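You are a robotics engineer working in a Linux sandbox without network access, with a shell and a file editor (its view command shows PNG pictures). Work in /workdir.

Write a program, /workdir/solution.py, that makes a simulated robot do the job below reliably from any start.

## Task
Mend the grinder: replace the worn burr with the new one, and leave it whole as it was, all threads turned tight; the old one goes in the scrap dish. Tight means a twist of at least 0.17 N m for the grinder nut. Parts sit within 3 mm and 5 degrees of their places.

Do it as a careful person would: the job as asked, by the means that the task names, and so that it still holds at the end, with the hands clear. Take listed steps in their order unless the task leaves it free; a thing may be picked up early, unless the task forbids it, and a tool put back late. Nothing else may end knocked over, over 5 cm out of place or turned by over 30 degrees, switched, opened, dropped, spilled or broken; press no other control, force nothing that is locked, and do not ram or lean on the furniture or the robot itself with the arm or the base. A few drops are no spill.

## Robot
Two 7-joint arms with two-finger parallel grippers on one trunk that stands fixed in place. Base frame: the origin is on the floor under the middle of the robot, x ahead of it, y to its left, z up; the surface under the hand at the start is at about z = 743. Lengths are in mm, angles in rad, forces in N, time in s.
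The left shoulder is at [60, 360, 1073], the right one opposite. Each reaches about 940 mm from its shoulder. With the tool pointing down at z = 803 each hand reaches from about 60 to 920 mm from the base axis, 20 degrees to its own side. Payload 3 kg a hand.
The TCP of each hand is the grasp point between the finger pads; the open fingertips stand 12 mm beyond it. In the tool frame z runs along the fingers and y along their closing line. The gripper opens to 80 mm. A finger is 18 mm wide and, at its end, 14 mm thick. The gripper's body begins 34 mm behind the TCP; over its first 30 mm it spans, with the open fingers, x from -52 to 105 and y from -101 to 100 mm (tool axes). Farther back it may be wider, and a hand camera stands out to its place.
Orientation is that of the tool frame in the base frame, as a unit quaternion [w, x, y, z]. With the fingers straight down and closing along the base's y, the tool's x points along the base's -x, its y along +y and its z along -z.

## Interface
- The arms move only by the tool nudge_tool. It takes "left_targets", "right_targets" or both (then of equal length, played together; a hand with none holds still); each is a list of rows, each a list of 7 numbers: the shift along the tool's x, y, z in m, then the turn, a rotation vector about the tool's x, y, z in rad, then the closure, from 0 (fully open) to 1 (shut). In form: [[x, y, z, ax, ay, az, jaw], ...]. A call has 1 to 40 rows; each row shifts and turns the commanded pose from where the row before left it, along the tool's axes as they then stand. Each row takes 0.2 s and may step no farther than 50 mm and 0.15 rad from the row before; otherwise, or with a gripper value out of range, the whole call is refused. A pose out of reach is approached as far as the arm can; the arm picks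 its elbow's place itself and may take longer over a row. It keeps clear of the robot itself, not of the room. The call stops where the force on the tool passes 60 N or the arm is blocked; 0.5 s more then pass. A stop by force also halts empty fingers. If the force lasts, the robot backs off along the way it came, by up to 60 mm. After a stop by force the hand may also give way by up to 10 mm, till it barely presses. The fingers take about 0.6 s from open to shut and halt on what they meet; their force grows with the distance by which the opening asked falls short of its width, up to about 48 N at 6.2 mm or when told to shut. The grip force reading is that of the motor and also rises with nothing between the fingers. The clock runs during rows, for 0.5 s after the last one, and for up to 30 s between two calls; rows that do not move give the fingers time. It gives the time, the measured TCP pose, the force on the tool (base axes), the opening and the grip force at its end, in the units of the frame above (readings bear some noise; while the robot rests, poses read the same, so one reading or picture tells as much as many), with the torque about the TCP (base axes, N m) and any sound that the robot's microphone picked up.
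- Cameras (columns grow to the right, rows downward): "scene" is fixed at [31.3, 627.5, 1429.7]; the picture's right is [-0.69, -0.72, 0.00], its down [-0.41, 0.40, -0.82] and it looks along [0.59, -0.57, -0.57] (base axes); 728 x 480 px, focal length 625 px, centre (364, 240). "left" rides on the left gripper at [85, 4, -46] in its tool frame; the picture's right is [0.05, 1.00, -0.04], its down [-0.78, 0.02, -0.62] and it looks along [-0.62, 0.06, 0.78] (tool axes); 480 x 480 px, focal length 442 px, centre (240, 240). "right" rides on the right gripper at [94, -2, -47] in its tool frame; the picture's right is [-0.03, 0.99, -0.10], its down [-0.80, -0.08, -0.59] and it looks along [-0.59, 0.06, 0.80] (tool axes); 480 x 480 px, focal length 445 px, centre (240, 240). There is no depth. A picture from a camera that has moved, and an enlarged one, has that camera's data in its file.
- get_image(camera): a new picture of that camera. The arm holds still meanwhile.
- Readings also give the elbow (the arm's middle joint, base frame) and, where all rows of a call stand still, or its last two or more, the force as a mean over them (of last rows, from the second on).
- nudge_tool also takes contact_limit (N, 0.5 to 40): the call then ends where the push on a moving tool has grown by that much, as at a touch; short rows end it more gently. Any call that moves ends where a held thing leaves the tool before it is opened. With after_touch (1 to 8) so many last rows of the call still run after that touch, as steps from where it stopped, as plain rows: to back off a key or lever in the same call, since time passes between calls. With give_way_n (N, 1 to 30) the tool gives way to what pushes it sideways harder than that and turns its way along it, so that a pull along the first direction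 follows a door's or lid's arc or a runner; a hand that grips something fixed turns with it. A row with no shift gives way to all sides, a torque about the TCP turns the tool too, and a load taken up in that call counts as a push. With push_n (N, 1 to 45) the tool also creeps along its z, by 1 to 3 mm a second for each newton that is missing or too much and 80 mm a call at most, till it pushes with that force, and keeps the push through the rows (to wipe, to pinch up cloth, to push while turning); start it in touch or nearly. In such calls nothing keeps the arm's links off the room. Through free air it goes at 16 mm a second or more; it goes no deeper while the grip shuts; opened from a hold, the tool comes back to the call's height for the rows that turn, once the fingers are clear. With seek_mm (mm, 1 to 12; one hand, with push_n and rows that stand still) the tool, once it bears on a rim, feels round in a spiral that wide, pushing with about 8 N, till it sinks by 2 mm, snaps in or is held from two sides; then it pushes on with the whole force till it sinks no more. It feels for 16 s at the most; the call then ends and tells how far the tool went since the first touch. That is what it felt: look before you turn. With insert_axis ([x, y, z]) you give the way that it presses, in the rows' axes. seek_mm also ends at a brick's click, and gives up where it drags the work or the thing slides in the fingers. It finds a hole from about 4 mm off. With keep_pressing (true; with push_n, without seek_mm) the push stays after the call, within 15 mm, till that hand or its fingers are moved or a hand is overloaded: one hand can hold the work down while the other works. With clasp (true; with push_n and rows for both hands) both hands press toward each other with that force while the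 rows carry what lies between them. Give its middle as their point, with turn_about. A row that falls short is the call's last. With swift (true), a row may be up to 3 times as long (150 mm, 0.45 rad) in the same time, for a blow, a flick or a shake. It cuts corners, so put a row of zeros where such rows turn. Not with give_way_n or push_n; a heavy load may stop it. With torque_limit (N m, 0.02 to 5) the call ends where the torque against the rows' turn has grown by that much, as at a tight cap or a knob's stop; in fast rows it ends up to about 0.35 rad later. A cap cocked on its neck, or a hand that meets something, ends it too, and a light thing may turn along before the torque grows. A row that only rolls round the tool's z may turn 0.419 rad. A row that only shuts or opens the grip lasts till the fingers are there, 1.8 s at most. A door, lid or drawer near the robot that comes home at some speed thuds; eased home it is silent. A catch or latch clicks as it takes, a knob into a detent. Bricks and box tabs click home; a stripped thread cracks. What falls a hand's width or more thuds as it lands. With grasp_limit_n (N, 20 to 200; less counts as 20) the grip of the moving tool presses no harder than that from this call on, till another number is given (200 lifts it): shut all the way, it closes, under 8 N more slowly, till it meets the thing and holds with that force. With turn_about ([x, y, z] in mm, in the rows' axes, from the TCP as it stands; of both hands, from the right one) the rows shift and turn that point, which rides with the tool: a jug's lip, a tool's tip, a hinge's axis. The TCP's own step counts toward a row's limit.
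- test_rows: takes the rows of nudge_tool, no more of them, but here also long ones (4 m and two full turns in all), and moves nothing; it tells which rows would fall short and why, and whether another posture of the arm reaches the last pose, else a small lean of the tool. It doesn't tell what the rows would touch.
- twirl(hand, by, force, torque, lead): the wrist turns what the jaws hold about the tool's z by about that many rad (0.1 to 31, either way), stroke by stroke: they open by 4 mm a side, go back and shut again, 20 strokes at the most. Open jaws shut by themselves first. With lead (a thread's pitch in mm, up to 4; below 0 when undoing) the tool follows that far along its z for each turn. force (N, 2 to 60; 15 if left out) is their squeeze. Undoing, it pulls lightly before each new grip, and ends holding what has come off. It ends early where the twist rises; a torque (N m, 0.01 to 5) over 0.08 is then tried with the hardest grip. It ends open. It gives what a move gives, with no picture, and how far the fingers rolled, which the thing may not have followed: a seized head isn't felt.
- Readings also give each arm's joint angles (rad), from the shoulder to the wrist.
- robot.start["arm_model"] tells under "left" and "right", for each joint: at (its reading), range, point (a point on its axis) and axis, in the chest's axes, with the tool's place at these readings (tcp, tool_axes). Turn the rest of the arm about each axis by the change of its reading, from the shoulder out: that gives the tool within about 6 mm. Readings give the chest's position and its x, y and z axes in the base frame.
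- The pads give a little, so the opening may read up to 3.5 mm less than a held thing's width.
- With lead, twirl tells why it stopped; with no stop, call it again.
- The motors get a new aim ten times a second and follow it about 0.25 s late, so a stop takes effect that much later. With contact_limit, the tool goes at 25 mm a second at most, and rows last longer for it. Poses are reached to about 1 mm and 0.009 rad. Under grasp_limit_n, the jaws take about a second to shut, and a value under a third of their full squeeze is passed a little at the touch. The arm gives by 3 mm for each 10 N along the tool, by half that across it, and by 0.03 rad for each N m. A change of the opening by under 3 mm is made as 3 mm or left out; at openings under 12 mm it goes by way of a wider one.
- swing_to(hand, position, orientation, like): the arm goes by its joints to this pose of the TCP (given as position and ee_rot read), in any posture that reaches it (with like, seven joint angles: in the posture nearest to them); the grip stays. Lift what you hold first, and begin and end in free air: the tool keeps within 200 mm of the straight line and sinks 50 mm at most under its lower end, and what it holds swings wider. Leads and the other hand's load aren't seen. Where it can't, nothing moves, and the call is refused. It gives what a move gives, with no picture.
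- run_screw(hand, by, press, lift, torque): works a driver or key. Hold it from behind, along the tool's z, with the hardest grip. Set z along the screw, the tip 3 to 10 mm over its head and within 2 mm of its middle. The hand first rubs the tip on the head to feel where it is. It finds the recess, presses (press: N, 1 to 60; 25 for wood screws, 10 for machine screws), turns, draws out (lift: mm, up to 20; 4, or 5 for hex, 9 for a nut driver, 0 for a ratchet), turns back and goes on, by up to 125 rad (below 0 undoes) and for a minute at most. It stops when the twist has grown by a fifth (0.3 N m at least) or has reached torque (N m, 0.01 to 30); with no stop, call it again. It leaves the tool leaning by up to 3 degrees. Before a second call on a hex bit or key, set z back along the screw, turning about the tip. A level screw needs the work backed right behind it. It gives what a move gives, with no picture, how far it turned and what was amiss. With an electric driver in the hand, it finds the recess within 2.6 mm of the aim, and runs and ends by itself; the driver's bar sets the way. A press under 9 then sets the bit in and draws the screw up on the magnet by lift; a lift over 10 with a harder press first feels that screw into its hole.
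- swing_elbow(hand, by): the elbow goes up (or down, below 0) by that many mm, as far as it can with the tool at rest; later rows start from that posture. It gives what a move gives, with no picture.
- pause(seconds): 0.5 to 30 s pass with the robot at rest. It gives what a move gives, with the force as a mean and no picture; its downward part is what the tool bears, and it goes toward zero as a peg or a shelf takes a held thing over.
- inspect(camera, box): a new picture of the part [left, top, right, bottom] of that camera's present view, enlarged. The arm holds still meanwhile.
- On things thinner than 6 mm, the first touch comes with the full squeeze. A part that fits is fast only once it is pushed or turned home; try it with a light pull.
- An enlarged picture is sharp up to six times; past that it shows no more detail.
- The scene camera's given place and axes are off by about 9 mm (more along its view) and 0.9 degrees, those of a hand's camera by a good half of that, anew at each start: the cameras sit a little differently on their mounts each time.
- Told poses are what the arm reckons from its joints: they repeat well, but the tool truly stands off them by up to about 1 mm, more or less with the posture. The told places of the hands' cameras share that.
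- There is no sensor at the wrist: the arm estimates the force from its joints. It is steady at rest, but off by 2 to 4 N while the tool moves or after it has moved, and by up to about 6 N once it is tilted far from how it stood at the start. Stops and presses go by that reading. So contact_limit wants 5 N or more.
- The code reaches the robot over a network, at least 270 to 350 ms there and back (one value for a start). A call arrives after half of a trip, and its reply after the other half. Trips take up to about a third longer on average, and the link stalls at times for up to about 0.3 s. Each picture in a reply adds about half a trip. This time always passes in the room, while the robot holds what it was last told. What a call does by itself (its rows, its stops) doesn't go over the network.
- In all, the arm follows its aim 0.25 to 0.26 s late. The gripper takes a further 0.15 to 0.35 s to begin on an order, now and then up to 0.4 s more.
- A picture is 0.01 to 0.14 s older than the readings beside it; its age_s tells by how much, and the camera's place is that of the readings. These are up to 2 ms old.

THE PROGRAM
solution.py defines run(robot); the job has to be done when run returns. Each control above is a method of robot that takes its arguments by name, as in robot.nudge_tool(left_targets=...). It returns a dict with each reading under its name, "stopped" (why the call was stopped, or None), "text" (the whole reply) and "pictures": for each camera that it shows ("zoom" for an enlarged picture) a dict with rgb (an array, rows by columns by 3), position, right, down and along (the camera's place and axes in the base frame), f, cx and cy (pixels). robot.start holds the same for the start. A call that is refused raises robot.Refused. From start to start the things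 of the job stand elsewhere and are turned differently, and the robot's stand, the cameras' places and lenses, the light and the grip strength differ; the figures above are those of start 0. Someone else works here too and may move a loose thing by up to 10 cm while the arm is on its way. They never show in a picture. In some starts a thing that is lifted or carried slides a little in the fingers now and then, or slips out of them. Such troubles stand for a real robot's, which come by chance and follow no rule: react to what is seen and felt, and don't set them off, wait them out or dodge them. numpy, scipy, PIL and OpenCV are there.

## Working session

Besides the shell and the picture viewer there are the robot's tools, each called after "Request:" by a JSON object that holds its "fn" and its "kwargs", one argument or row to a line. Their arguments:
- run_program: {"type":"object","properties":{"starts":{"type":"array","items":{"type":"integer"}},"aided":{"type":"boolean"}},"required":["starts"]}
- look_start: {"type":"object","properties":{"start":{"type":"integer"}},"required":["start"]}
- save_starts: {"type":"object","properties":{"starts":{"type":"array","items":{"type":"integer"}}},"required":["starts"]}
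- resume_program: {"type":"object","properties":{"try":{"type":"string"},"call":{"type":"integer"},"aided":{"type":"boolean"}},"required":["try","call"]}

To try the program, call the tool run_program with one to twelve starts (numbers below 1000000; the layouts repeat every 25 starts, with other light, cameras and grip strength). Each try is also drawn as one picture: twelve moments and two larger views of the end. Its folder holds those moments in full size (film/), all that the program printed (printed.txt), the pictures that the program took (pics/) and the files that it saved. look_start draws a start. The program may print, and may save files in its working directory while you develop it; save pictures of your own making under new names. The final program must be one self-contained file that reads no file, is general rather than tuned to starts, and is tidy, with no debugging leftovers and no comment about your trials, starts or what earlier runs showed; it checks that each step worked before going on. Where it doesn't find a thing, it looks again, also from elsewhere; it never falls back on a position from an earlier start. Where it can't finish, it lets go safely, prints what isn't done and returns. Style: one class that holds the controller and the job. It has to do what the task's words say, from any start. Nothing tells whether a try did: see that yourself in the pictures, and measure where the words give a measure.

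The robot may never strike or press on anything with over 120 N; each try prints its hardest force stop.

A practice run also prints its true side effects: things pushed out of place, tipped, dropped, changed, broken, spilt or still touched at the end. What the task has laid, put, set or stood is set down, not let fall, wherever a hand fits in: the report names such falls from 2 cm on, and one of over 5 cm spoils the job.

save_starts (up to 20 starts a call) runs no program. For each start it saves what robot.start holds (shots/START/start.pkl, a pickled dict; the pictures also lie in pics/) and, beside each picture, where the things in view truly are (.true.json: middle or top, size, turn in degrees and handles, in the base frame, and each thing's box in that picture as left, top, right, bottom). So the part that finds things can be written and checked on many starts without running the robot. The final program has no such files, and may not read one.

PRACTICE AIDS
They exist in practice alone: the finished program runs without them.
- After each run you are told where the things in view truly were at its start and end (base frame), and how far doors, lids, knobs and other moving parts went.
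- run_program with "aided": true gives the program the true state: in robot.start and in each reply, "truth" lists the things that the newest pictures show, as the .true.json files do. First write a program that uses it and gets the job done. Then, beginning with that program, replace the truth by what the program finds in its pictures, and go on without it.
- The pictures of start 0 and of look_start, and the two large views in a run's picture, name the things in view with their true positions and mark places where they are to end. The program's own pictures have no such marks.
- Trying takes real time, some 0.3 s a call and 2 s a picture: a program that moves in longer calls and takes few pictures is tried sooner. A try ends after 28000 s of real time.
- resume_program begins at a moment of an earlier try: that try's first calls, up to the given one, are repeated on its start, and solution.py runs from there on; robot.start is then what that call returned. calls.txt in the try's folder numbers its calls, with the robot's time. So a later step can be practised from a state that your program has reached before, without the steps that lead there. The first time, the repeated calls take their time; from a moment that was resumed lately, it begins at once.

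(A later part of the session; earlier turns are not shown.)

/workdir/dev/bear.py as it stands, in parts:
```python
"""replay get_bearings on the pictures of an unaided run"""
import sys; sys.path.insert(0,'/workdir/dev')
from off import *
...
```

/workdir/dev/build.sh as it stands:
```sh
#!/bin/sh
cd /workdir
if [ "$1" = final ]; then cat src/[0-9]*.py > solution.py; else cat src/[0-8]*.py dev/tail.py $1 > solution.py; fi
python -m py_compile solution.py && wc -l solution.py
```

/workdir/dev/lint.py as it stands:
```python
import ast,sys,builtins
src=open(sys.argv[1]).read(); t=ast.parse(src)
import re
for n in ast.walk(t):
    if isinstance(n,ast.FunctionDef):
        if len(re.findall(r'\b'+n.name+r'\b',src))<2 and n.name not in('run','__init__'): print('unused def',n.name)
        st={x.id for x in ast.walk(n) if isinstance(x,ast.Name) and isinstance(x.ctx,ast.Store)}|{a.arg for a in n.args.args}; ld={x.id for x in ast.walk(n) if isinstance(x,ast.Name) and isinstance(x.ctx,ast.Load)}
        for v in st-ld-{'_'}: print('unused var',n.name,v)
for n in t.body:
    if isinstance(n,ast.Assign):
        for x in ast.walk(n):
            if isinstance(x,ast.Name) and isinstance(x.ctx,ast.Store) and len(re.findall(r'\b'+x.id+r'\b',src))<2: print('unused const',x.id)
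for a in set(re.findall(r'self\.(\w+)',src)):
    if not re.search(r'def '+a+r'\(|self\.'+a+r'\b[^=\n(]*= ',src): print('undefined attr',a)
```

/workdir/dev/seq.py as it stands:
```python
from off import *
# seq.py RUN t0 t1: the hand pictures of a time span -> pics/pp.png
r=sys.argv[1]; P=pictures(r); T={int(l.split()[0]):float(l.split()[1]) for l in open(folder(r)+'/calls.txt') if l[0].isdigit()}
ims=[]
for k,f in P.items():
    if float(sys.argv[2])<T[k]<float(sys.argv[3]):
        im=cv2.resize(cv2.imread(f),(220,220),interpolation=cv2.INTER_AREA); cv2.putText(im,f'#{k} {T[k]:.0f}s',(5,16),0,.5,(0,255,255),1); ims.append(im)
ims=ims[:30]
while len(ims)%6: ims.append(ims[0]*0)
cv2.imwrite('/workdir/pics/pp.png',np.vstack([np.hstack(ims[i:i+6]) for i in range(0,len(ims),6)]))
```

View /workdir/pics/bear.png

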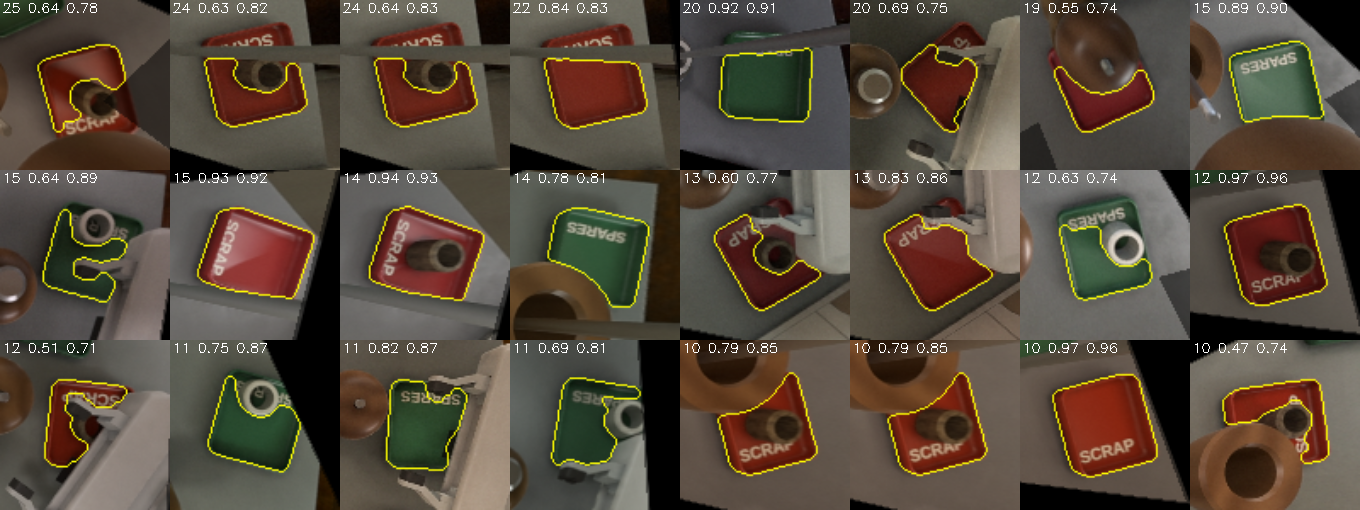

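```bash
cd /workdir && dev/build.sh final && python3 dev/lint.py solution.py; wc -l solution.py; awk 'length>120' solution.py | wc -l; cp solution.py data/solution_v13.py; rm -rf data/src_v13; cp -r src data/src_v13; diff data/solution_v12.py solution.py | grep '^>'
python3 dev/bear.py 067_start228 067_start231
```

```text
1603 solution.py
1603 solution.py
0
>            'nut': (-0.17, 0.2)}
> WORKPLACE = np.array([620, -200])
> def main_patch(patches, middle):
>     """The one of the numbered patches that fills most of the map around a point."""
>     nearness = np.exp(-((MAP - middle[:2]) ** 2).sum(2) / 250 ** 2) * (patches > 0)
>     return patches == np.bincount(patches.ravel(), nearness.ravel()).argmax()
>     def bare_patches(self, views):
>         """The stretches of the map without edges, numbered; the edges; and the tints."""
>         tints = np.full(MAP.shape, np.inf)
>             tints[shown] = self.unfold(view, view.tint)[0][shown]
>         lines = ndimage.label(rough)[0]
>         rough &= np.bincount(lines.ravel())[lines] * CELL ** 2 > 400
>         return ndimage.label(inset(seen & ~rough) > 12)[0], rough, tints
> 
>     def frame_table(self, patches, rough, alike):
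>         """The table is the rectangle round its bare patches; behind the things, it goes on leftward as far as its
>         near half keeps its colour. The leaflets lean on the wall at its far side. Gives the strip that it lies in."""
>         bare = inset(~patches) < 15
>         within, around = MAP[bare][::20], MAP[rough & (inset(~bare) < 4)]
>         depth, sideways = 6 - np.percentile(beyond[bare], 0.5), MAP @ leftward[best]
>         strip = (beyond < 5) & (beyond > -depth)
>         sideways -= sideways[bare].max()
>         counts, ends = np.histogram(sideways[alike & strip & (beyond < -depth / 2)], np.arange(0, 250, 8))
>         end = ends[1:][counts * CELL ** 2 / 8 > 0.36 * depth].max(initial=4)
>         self.top = strip & (sideways < end) & (sideways > sideways[bare].min() - 100)
>         return strip
> 
>     def map_table(self, views, middle):
>         """Map the table from the bare patch round a point. The things and their shadows can cut the bare stretch
>         in pieces, so large patches of the same colour that lie in line with it belong to the table too."""
>         patches, rough, tints = self.bare_patches(views)
>         table = main_patch(patches, middle)
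>         self.table_tint = np.median(tints[table], 0)
>         alike = np.abs(tints - self.table_tint).max(2) < 0.15
>         in_line = alike & self.frame_table(table, rough, alike)
>         for number in np.flatnonzero(np.bincount(patches[patches > 0]) * CELL ** 2 > 16000):
>             if in_line[patches == number].mean() > 0.85:
>                 table |= patches == number
>         self.frame_table(table, rough, alike)
>             red |= shown & (tint[..., 0] > 0.3) & (tint[..., 0] - tint[..., 1] > 0.22)
>             hidden_rim = inset(seen)[patch & (inset(patch) < 3)] <= 4
>             if hidden_rim.mean() < 0.12 and 85 < min(sides) and max(sides) < 125:
>     def sight_grinder(self, views, least):
>         """The likeliest find of the whole grinder on the table, if one has at least so much agreement."""
>         return max([(least, None), *finds], key=RATING)[1]
>                 parts = self.sight_grinder(views, least - 0.26)
>     def check_dish(self, name):
>         """Look closely where a dish was last seen, from two sides if need be. Tells whether it shows whole."""
>         views = []
>         for turns in ((100, 60), (180, 140)):
>             if name in self.dishes:
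>                 views += filter(None, [self.look_at(self.dishes.pop(name).middle, 340, turns)])
>                 if name in self.spot_dishes(views):
>                     return True
>         return False
> 
>         """Look for a dish where it was, and then all over the table, which is mapped anew as a last resort."""
>         if self.check_dish(name):
>             return self.dishes[name]
>         views = []
>         for view in self.survey(SURVEY[::-1] + WIDER_SURVEY):
>             views.append(view)
>             if name in self.spot_dishes([view]) or self.check_dish(name):
>         self.map_table(views, WORKPLACE)
>         self.spot_dishes(views)
>         if not self.check_dish(name):
>             raise RuntimeError(f'the {name} was not found')
>         return self.dishes[name]
067_start228 749.0189260659204 [ 620 -200] {'scrap dish': (array([ 694.55, -182.02,  749.02]), array([54.49, 51.91])), 'spares dish': (array([484.15,  15.13, 749.02]), array([52.08, 53.9 ]))}
067_start231 742.8078324236815 [ 620 -200] {'scrap dish': (array([612.98, -33.67, 742.81]), array([54.75, 49.79])), 'spares dish': (array([454.95,  26.54, 742.81]), array([49.42, 53.9 ]))}
```

Request:
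{"fn": "run_program", "kwargs": {
  "starts": [228,231,234,235,236,237,238,239,240,241,242,243]
}}

```text
start 228: the program ran to its end; ended at 975 s after 385 calls; force stops 0; side effects: none; picture: runs/071_start228/film.png
truly, at the start (base frame, mm): grinder foot middle [531.0, -129.0, 831.0], turned -122.0 degrees; burr middle [455.0, 15.0, 763.0], turned 172.0 degrees; grinder barrel middle [531.0, -129.0, 819.0], turned -122.0 degrees; grinder head middle [531.0, -129.0, 881.0], turned -122.0 degrees; grinder nut middle [531.0, -129.0, 911.0], turned -122.0 degrees; mill scrap top [695.0, -181.0, 753.0], turned -69.0 degrees; spares dish middle [484.0, 18.0, 755.0], turned -106.0 degrees
truly, at the end (base frame, mm): grinder foot middle [532.0, -132.0, 831.0], turned -124.0 degrees; grinder barrel middle [533.0, -133.0, 819.0], turned -114.0 degrees; grinder head middle [532.0, -132.0, 881.0], turned -114.0 degrees; grinder nut middle [532.0, -132.0, 911.0], turned -122.0 degrees; worn burr middle [695.0, -181.0, 763.0], turned -122.0 degrees; mill scrap top [695.0, -181.0, 753.0], turned -69.0 degrees; scrap dish middle [695.0, -181.0, 755.0], turned -69.0 degrees; spares dish middle [484.0, 18.0, 755.0], turned -106.0 degrees
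Trying again: the barrel slipped out of the fingers.
The grinder is mended.

start 231: the program ran to its end; ended at 894 s after 367 calls; force stops 0; side effects: none; picture: runs/071_start231/film.png
truly, at the start (base frame, mm): grinder foot middle [764.0, -15.0, 821.0], turned -74.0 degrees; burr middle [457.0, 2.0, 757.0], turned 104.0 degrees; grinder barrel middle [764.0, -15.0, 809.0], turned -74.0 degrees; grinder head middle [764.0, -15.0, 869.0], turned -74.0 degrees; grinder nut middle [764.0, -15.0, 897.0], turned -74.0 degrees; mill scrap top [615.0, -33.0, 748.0], turned -75.0 degrees; scrap dish middle [615.0, -33.0, 750.0], turned -75.0 degrees; box leaflet middle [950.0, -475.0, 881.0], turned -89.0 degrees
truly, at the end (base frame, mm): grinder foot middle [766.0, -17.0, 821.0], turned -73.0 degrees; grinder barrel middle [766.0, -18.0, 809.0], turned -62.0 degrees; grinder head middle [766.0, -17.0, 869.0], turned -62.0 degrees; grinder nut middle [766.0, -17.0, 896.0], turned -97.0 degrees; worn burr middle [614.0, -33.0, 757.0], turned -66.0 degrees; mill scrap top [615.0, -33.0, 748.0], turned -75.0 degrees; scrap dish middle [615.0, -33.0, 750.0], turned -75.0 degrees; spares dish middle [455.0, 27.0, 750.0], turned -130.0 degrees; grinder leaflet middle [946.0, -40.0, 881.0], turned -89.0 degrees
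The grinder is mended.

start 234: the program ran to its end; ended at 835 s after 343 calls; force stops 0; side effects: none; picture: runs/071_start234/film.png
truly, at the start (base frame, mm): grinder foot middle [658.0, -89.0, 814.0], turned -34.0 degrees; burr middle [565.0, 49.0, 749.0], turned -24.0 degrees; grinder barrel middle [658.0, -89.0, 802.0], turned -34.0 degrees; grinder head middle [658.0, -89.0, 862.0], turned -34.0 degrees; grinder nut middle [658.0, -89.0, 891.0], turned -34.0 degrees; mill scrap top [773.0, 24.0, 740.0], turned -73.0 degrees; spares dish middle [570.0, 35.0, 742.0], turned -69.0 degrees; scrap dish middle [773.0, 24.0, 742.0], turned -73.0 degrees
truly, at the end (base frame, mm): grinder foot middle [657.0, -91.0, 814.0], turned -34.0 degrees; burr middle [657.0, -91.0, 765.0], turned -8.0 degrees; grinder barrel middle [657.0, -90.0, 802.0], turned -14.0 degrees; grinder head middle [657.0, -91.0, 862.0], turned -23.0 degrees; grinder nut middle [657.0, -91.0, 890.0], turned -17.0 degrees; worn burr middle [775.0, 24.0, 749.0], turned -19.0 degrees; mill scrap top [774.0, 25.0, 740.0], turned -73.0 degrees; spares dish middle [570.0, 35.0, 742.0], turned -69.0 degrees; scrap dish middle [774.0, 25.0, 742.0], turned -73.0 degrees
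The grinder is mended.

start 235: the program ran to its end; ended at 928 s after 361 calls; force stops 0; side effects: none; picture: runs/071_start235/film.png
truly, at the start (base frame, mm): grinder foot middle [501.0, 32.0, 825.0], turned -81.0 degrees; burr middle [401.0, 138.0, 760.0], turned -119.0 degrees; grinder barrel middle [501.0, 32.0, 813.0], turned -81.0 degrees; grinder head middle [501.0, 32.0, 873.0], turned -81.0 degrees; grinder nut middle [501.0, 32.0, 903.0], turned -163.0 degrees; mill scrap top [558.0, 224.0, 750.0], turned 105.0 degrees; box leaflet middle [950.0, -203.0, 884.0], turned -78.0 degrees; scrap dish middle [558.0, 224.0, 752.0], turned 105.0 degrees; grinder leaflet middle [860.0, 223.0, 884.0], turned -78.0 degrees
truly, at the end (base frame, mm): grinder foot middle [503.0, 29.0, 825.0], turned -83.0 degrees; grinder barrel middle [503.0, 29.0, 813.0], turned -74.0 degrees; grinder head middle [503.0, 29.0, 873.0], turned -74.0 degrees; grinder nut middle [503.0, 29.0, 902.0], turned 0.0 degrees; worn burr middle [562.0, 225.0, 760.0], turned -33.0 degrees; mill scrap top [558.0, 224.0, 750.0], turned 105.0 degrees; spares dish middle [424.0, 132.0, 752.0], turned -66.0 degrees; scrap dish middle [558.0, 224.0, 752.0], turned 105.0 degrees
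The grinder is mended.

start 236: the program ran to its end; ended at 969 s after 409 calls; force stops 0; side effects: none; picture: runs/071_start236/film.png
truly, at the start (base frame, mm): grinder foot middle [514.0, -139.0, 813.0], turned -116.0 degrees; burr middle [384.0, -16.0, 744.0], turned -72.0 degrees; grinder barrel middle [514.0, -139.0, 801.0], turned -116.0 degrees; grinder head middle [514.0, -139.0, 864.0], turned -116.0 degrees; grinder nut middle [514.0, -139.0, 895.0], turned 177.0 degrees; mill scrap top [552.0, 15.0, 734.0], turned -97.0 degrees; scrap dish middle [552.0, 15.0, 736.0], turned -97.0 degrees; spares dish middle [412.0, -21.0, 736.0], turned -107.0 degrees
truly, at the end (base frame, mm): grinder foot middle [516.0, -143.0, 813.0], turned -116.0 degrees; grinder barrel middle [516.0, -143.0, 801.0], turned -111.0 degrees; grinder head middle [516.0, -143.0, 864.0], turned -108.0 degrees; grinder nut middle [516.0, -143.0, 894.0], turned -88.0 degrees; worn burr middle [551.0, 14.0, 744.0], turned -60.0 degrees; mill scrap top [552.0, 15.0, 734.0], turned -97.0 degrees; spares dish middle [412.0, -21.0, 736.0], turned -107.0 degrees; scrap dish middle [552.0, 15.0, 736.0], turned -97.0 degrees
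Trying again: the right arm was stopped: stopped in row 34 (right hand): the force on the tool changed by as much as was asked; the commanded pose now lies on the row's line, as far along as the tool got.
Trying again: the barrel slid in the fingers.
The grinder is mended.

start 237: the program ran to its end; ended at 946 s after 368 calls; force stops 0; side effects: none; picture: runs/071_start237/film.png
truly, at the start (base frame, mm): grinder foot middle [513.0, 28.0, 818.0], turned -41.0 degrees; burr middle [336.0, 95.0, 751.0], turned -8.0 degrees; grinder barrel middle [513.0, 28.0, 806.0], turned -41.0 degrees; grinder head middle [513.0, 28.0, 868.0], turned -41.0 degrees; grinder nut middle [513.0, 28.0, 897.0], turned -41.0 degrees; mill scrap top [521.0, 143.0, 742.0], turned -74.0 degrees; scrap dish middle [521.0, 143.0, 744.0], turned -74.0 degrees; spares dish middle [347.0, 82.0, 744.0], turned -67.0 degrees
truly, at the end (base frame, mm): grinder foot middle [515.0, 26.0, 818.0], turned -41.0 degrees; grinder barrel middle [516.0, 27.0, 806.0], turned -30.0 degrees; grinder head middle [516.0, 26.0, 868.0], turned -29.0 degrees; grinder nut middle [515.0, 26.0, 897.0], turned -55.0 degrees; worn burr middle [522.0, 144.0, 751.0], turned -148.0 degrees; mill scrap top [521.0, 143.0, 742.0], turned -74.0 degrees; scrap dish middle [521.0, 143.0, 744.0], turned -74.0 degrees; grinder leaflet middle [825.0, 114.0, 874.0], turned -78.0 degrees; spares dish middle [347.0, 82.0, 744.0], turned -67.0 degrees
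The grinder is mended.

start 238: the program ran to its end; ended at 840 s after 343 calls; force stops 0; side effects: none; picture: runs/071_start238/film.png
truly, at the start (base frame, mm): grinder foot middle [347.0, -161.0, 828.0], turned -85.0 degrees; burr middle [385.0, 0.0, 761.0], turned 37.0 degrees; grinder barrel middle [347.0, -161.0, 816.0], turned -85.0 degrees; grinder head middle [347.0, -161.0, 877.0], turned -85.0 degrees; grinder nut middle [347.0, -161.0, 906.0], turned -85.0 degrees; mill scrap top [520.0, -149.0, 752.0], turned -133.0 degrees; scrap dish middle [520.0, -149.0, 754.0], turned -133.0 degrees; spares dish middle [372.0, -7.0, 754.0], turned -98.0 degrees; grinder leaflet middle [809.0, -186.0, 885.0], turned -95.0 degrees
truly, at the end (base frame, mm): grinder foot middle [348.0, -164.0, 828.0], turned -84.0 degrees; grinder barrel middle [349.0, -164.0, 816.0], turned -47.0 degrees; grinder head middle [349.0, -164.0, 877.0], turned -73.0 degrees; grinder nut middle [348.0, -164.0, 906.0], turned -57.0 degrees; worn burr middle [519.0, -150.0, 761.0], turned 22.0 degrees; mill scrap top [520.0, -149.0, 752.0], turned -133.0 degrees; spares dish middle [372.0, -7.0, 754.0], turned -98.0 degrees; scrap dish middle [520.0, -149.0, 754.0], turned -133.0 degrees
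The grinder is mended.

start 239: the program ran to its end; ended at 943 s after 365 calls; force stops 0; side effects: none; picture: runs/071_start239/film.png
truly, at the start (base frame, mm): grinder foot middle [713.0, -97.0, 811.0], turned -3.0 degrees; burr middle [525.0, -7.0, 746.0], turned -18.0 degrees; grinder barrel middle [713.0, -97.0, 799.0], turned -3.0 degrees; grinder head middle [713.0, -97.0, 859.0], turned -3.0 degrees; grinder nut middle [713.0, -97.0, 887.0], turned -3.0 degrees; mill scrap top [699.0, 134.0, 737.0], turned -19.0 degrees; scrap dish middle [699.0, 134.0, 739.0], turned -19.0 degrees; spares dish middle [543.0, -27.0, 739.0], turned -36.0 degrees
truly, at the end (base frame, mm): grinder foot middle [715.0, -101.0, 811.0], turned -7.0 degrees; burr middle [715.0, -101.0, 762.0], turned -37.0 degrees; grinder barrel middle [715.0, -100.0, 799.0], turned -4.0 degrees; grinder head middle [715.0, -101.0, 859.0], turned 5.0 degrees; grinder nut middle [715.0, -101.0, 887.0], turned 176.0 degrees; worn burr middle [698.0, 135.0, 746.0], turned -19.0 degrees; mill scrap top [700.0, 134.0, 737.0], turned -19.0 degrees; spares dish middle [543.0, -27.0, 739.0], turned -35.0 degrees
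The grinder is mended.

start 240: the program ran to its end; ended at 827 s after 350 calls; force stops 0; side effects: none; picture: runs/071_start240/film.png
truly, at the start (base frame, mm): grinder foot middle [579.0, 74.0, 820.0], turned -83.0 degrees; burr middle [460.0, 78.0, 753.0], turned -166.0 degrees; grinder barrel middle [579.0, 74.0, 808.0], turned -83.0 degrees; grinder head middle [579.0, 74.0, 870.0], turned -83.0 degrees; grinder nut middle [579.0, 74.0, 899.0], turned -83.0 degrees; mill scrap top [685.0, 120.0, 744.0], turned -66.0 degrees; spares dish middle [467.0, 97.0, 746.0], turned -36.0 degrees; scrap dish middle [685.0, 120.0, 746.0], turned -66.0 degrees
truly, at the end (base frame, mm): grinder foot middle [581.0, 72.0, 820.0], turned -81.0 degrees; grinder barrel middle [582.0, 72.0, 808.0], turned -77.0 degrees; grinder head middle [582.0, 72.0, 870.0], turned -89.0 degrees; grinder nut middle [581.0, 72.0, 899.0], turned 90.0 degrees; worn burr middle [686.0, 121.0, 753.0], turned -72.0 degrees; mill scrap top [685.0, 120.0, 744.0], turned -66.0 degrees; spares dish middle [467.0, 97.0, 746.0], turned -36.0 degrees; scrap dish middle [685.0, 120.0, 746.0], turned -66.0 degrees
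The grinder is mended.

start 241: the program ran to its end; ended at 1065 s after 415 calls; force stops 0; side effects: none; picture: runs/071_start241/film.png
truly, at the start (base frame, mm): grinder foot middle [714.0, -8.0, 814.0], turned -96.0 degrees; burr middle [504.0, 39.0, 750.0], turned -7.0 degrees; grinder barrel middle [714.0, -8.0, 802.0], turned -96.0 degrees; grinder head middle [714.0, -8.0, 861.0], turned -96.0 degrees; grinder nut middle [714.0, -8.0, 890.0], turned -144.0 degrees; mill scrap top [744.0, 132.0, 741.0], turned -77.0 degrees; spares dish middle [520.0, 14.0, 743.0], turned -130.0 degrees
truly, at the end (base frame, mm): grinder foot middle [715.0, -11.0, 814.0], turned -98.0 degrees; burr middle [716.0, -11.0, 766.0], turned -23.0 degrees; grinder barrel middle [717.0, -10.0, 802.0], turned -86.0 degrees; grinder head middle [716.0, -11.0, 861.0], turned -79.0 degrees; grinder nut middle [715.0, -11.0, 888.0], turned -124.0 degrees; worn burr middle [745.0, 130.0, 750.0], turned -111.0 degrees; mill scrap top [745.0, 132.0, 741.0], turned -77.0 degrees; spares dish middle [520.0, 14.0, 743.0], turned -130.0 degrees; scrap dish middle [745.0, 132.0, 743.0], turned -77.0 degrees
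The grinder is mended.

start 242: the program ran to its end; ended at 1008 s after 426 calls; force stops 0; side effects: none; picture: runs/071_start242/film.png
truly, at the start (base frame, mm): grinder foot middle [554.0, -223.0, 826.0], turned -75.0 degrees; burr middle [412.0, 19.0, 762.0], turned 17.0 degrees; grinder barrel middle [554.0, -223.0, 814.0], turned -75.0 degrees; grinder head middle [554.0, -223.0, 873.0], turned -75.0 degrees; grinder nut middle [554.0, -223.0, 902.0], turned 167.0 degrees; mill scrap top [570.0, -58.0, 753.0], turned -129.0 degrees; scrap dish middle [570.0, -58.0, 755.0], turned -129.0 degrees; spares dish middle [426.0, 26.0, 755.0], turned -118.0 degrees; grinder leaflet middle [924.0, -146.0, 886.0], turned -94.0 degrees
truly, at the end (base frame, mm): grinder foot middle [555.0, -228.0, 826.0], turned -74.0 degrees; grinder barrel middle [554.0, -228.0, 814.0], turned -62.0 degrees; grinder head middle [555.0, -228.0, 873.0], turned -63.0 degrees; grinder nut middle [555.0, -228.0, 901.0], turned -166.0 degrees; worn burr middle [571.0, -60.0, 762.0], turned -10.0 degrees; mill scrap top [570.0, -58.0, 753.0], turned -129.0 degrees; scrap dish middle [570.0, -58.0, 755.0], turned -129.0 degrees
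Trying again: the nut is not where it was.
The grinder is mended.

start 243: the program ran to its end; ended at 975 s after 370 calls; force stops 0; side effects: none; picture: runs/071_start243/film.png
truly, at the start (base frame, mm): grinder foot middle [505.0, -95.0, 820.0], turned -114.0 degrees; burr middle [375.0, 54.0, 751.0], turned -157.0 degrees; grinder barrel middle [505.0, -95.0, 808.0], turned -114.0 degrees; grinder head middle [505.0, -95.0, 871.0], turned -114.0 degrees; grinder nut middle [505.0, -95.0, 901.0], turned -143.0 degrees; mill scrap top [545.0, 61.0, 742.0], turned -24.0 degrees; scrap dish middle [545.0, 61.0, 744.0], turned -24.0 degrees
truly, at the end (base frame, mm): grinder foot middle [506.0, -98.0, 820.0], turned -116.0 degrees; grinder barrel middle [507.0, -97.0, 808.0], turned -106.0 degrees; grinder head middle [506.0, -98.0, 871.0], turned -107.0 degrees; grinder nut middle [506.0, -98.0, 900.0], turned -90.0 degrees; worn burr middle [545.0, 60.0, 751.0], turned -76.0 degrees; mill scrap top [545.0, 61.0, 742.0], turned -24.0 degrees; spares dish middle [392.0, 65.0, 744.0], turned -128.0 degrees; scrap dish middle [545.0, 61.0, 744.0], turned -24.0 degrees
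The grinder is mended.
```

```bash
cd /workdir
python3 - <<'EOF'
import sys; sys.path.insert(0,'/workdir/dev')
from bear import *
ims=[]
for d in sorted(glob.glob('/workdir/runs/071_start*')):
    im=cv2.imread(d+'/film.png')[600:1000]; im=cv2.resize(np.hstack([im[:,16:624],im[:,760:1160]]),None,fx=.55,fy=.55,interpolation=cv2.INTER_AREA); cv2.putText(im,d[-3:],(4,18),0,.6,(0,0,255),2); ims.append(im)
cv2.imwrite('/workdir/pics/ends.png',np.vstack([np.hstack(ims[i:i+3]) for i in range(0,12,3)]))
EOF
awk '{printf "%s:%s:%s ", $1,$2,substr($4,1,4)}' runs/071_start236/calls.txt | cut -d' ' -f190-300
```

```text
190:478.3:nudg 191:480.2:nudg 192:480.8:test 193:485.9:nudg 194:489.7:nudg 195:494.7:nudg 196:497.9:nudg 197:499.3:nudg 198:501.4:nudg 199:501.7:get_ 200:502.3:get_ 201:503.0:test 202:505.8:nudg 203:506.2:get_ 204:507.2:test 205:508.6:nudg 206:516.3:nudg 207:517.5:nudg 208:522.8:nudg 209:523.2:test 210:526.7:nudg 211:527.0:get_ 212:527.8:test 213:530.4:nudg 214:530.8:get_ 215:531.5:test 216:534.4:nudg 217:534.8:get_ 218:535.5:test 219:538.8:nudg 220:539.2:get_ 221:541.3:test 222:544.5:nudg 223:544.9:get_ 224:545.5:test 225:549.7:nudg 226:550.1:get_ 227:553.5:test 228:555.5:nudg 229:564.5:nudg 230:565.7:nudg 231:566.0:get_ 232:567.5:nudg 233:567.8:get_ 234:571.7:nudg 235:573.6:nudg 236:574.2:test 237:579.0:nudg 238:580.1:nudg 239:582.6:test 240:583.9:nudg 241:592.7:nudg 242:601.5:nudg 243:603.5:nudg 244:604.8:nudg 245:606.7:nudg 246:608.0:nudg 247:609.2:nudg 248:611.2:nudg 249:611.6:test 250:615.3:nudg 251:615.7:get_ 252:616.4:test 253:619.1:nudg 254:619.4:get_ 255:620.5:test 256:622.0:nudg 257:630.9:nudg 258:632.3:nudg 259:632.6:get_ 260:634.1:nudg 261:634.4:get_ 262:638.3:nudg 263:640.2:nudg 264:640.8:test 265:645.0:nudg 266:650.1:nudg 267:655.1:nudg 268:658.6:nudg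 269:660.3:nudg 270:661.6:nudg 271:663.0:nudg 272:665.0:nudg 273:665.3:get_ 274:666.0:get_ 275:666.9:test 276:670.0:nudg 277:670.3:get_ 278:671.1:test 279:676.8:nudg 280:677.1:get_ 281:678.6:nudg 282:678.9:get_ 283:682.8:nudg 284:684.7:nudg 285:685.0:test 286:688.9:nudg 287:689.3:get_ 288:693.5:nudg 289:696.4:nudg 290:697.6:nudg 291:699.6:nudg 292:699.9:get_ 293:700.8:get_ 294:701.7:test 295:703.1:nudg 296:707.2:nudg 297:707.5:get_ 298:708.2:test 299:713.6:nudg 300:713.9:get_
```

View /workdir/pics/ends.png

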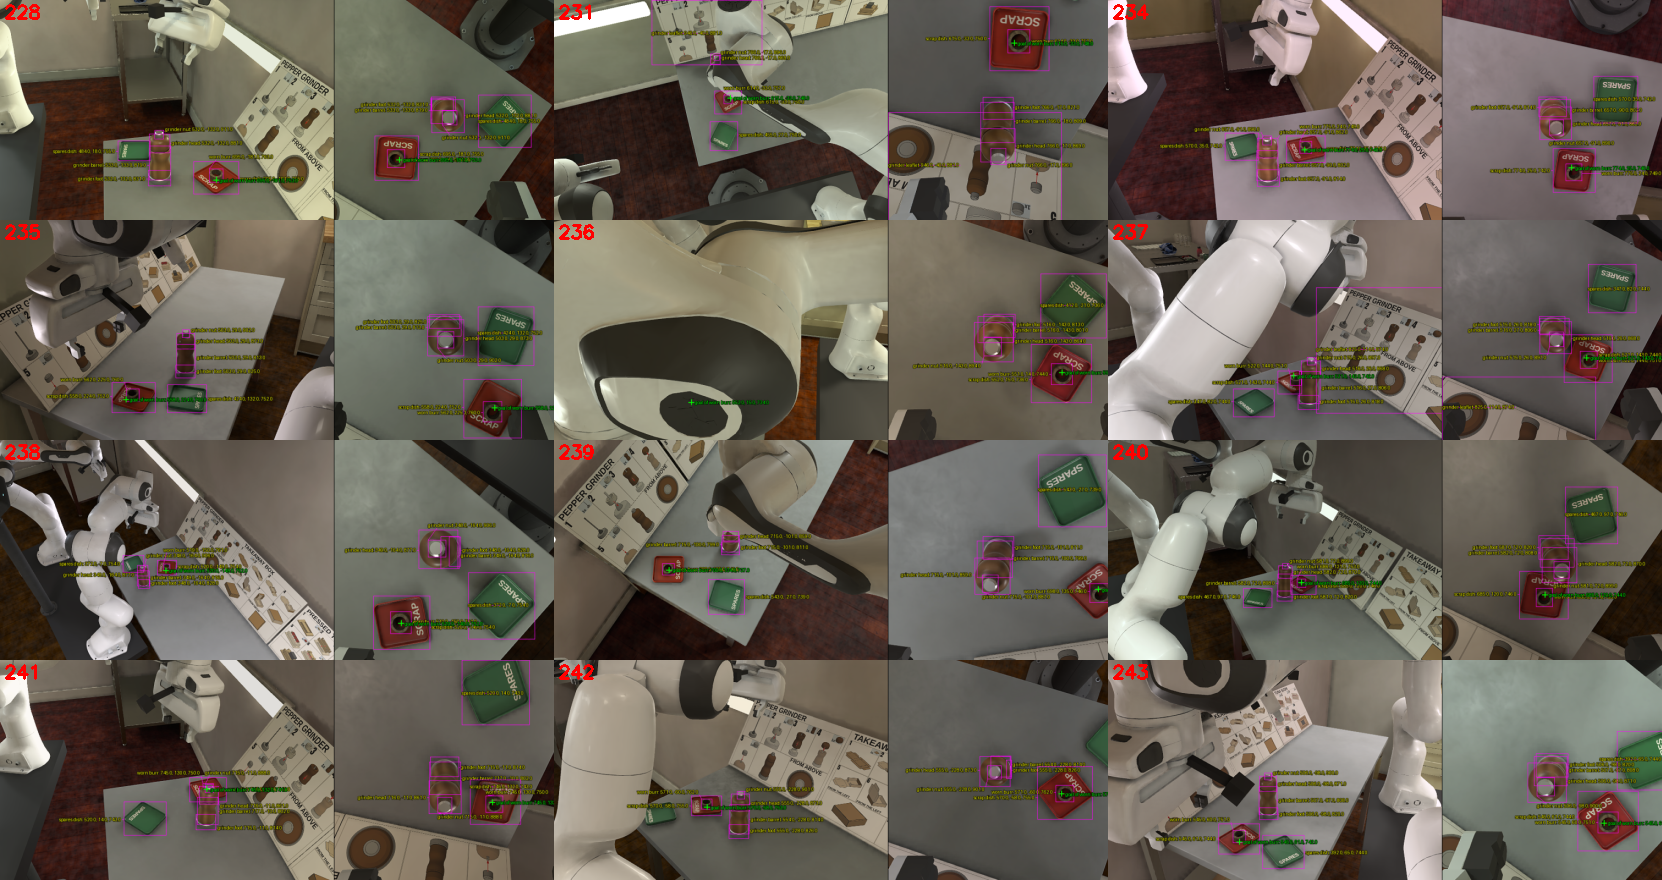

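```bash
cd /workdir/dev && python3 seq.py 071_start236 395 620
```

```text
(no output)
```

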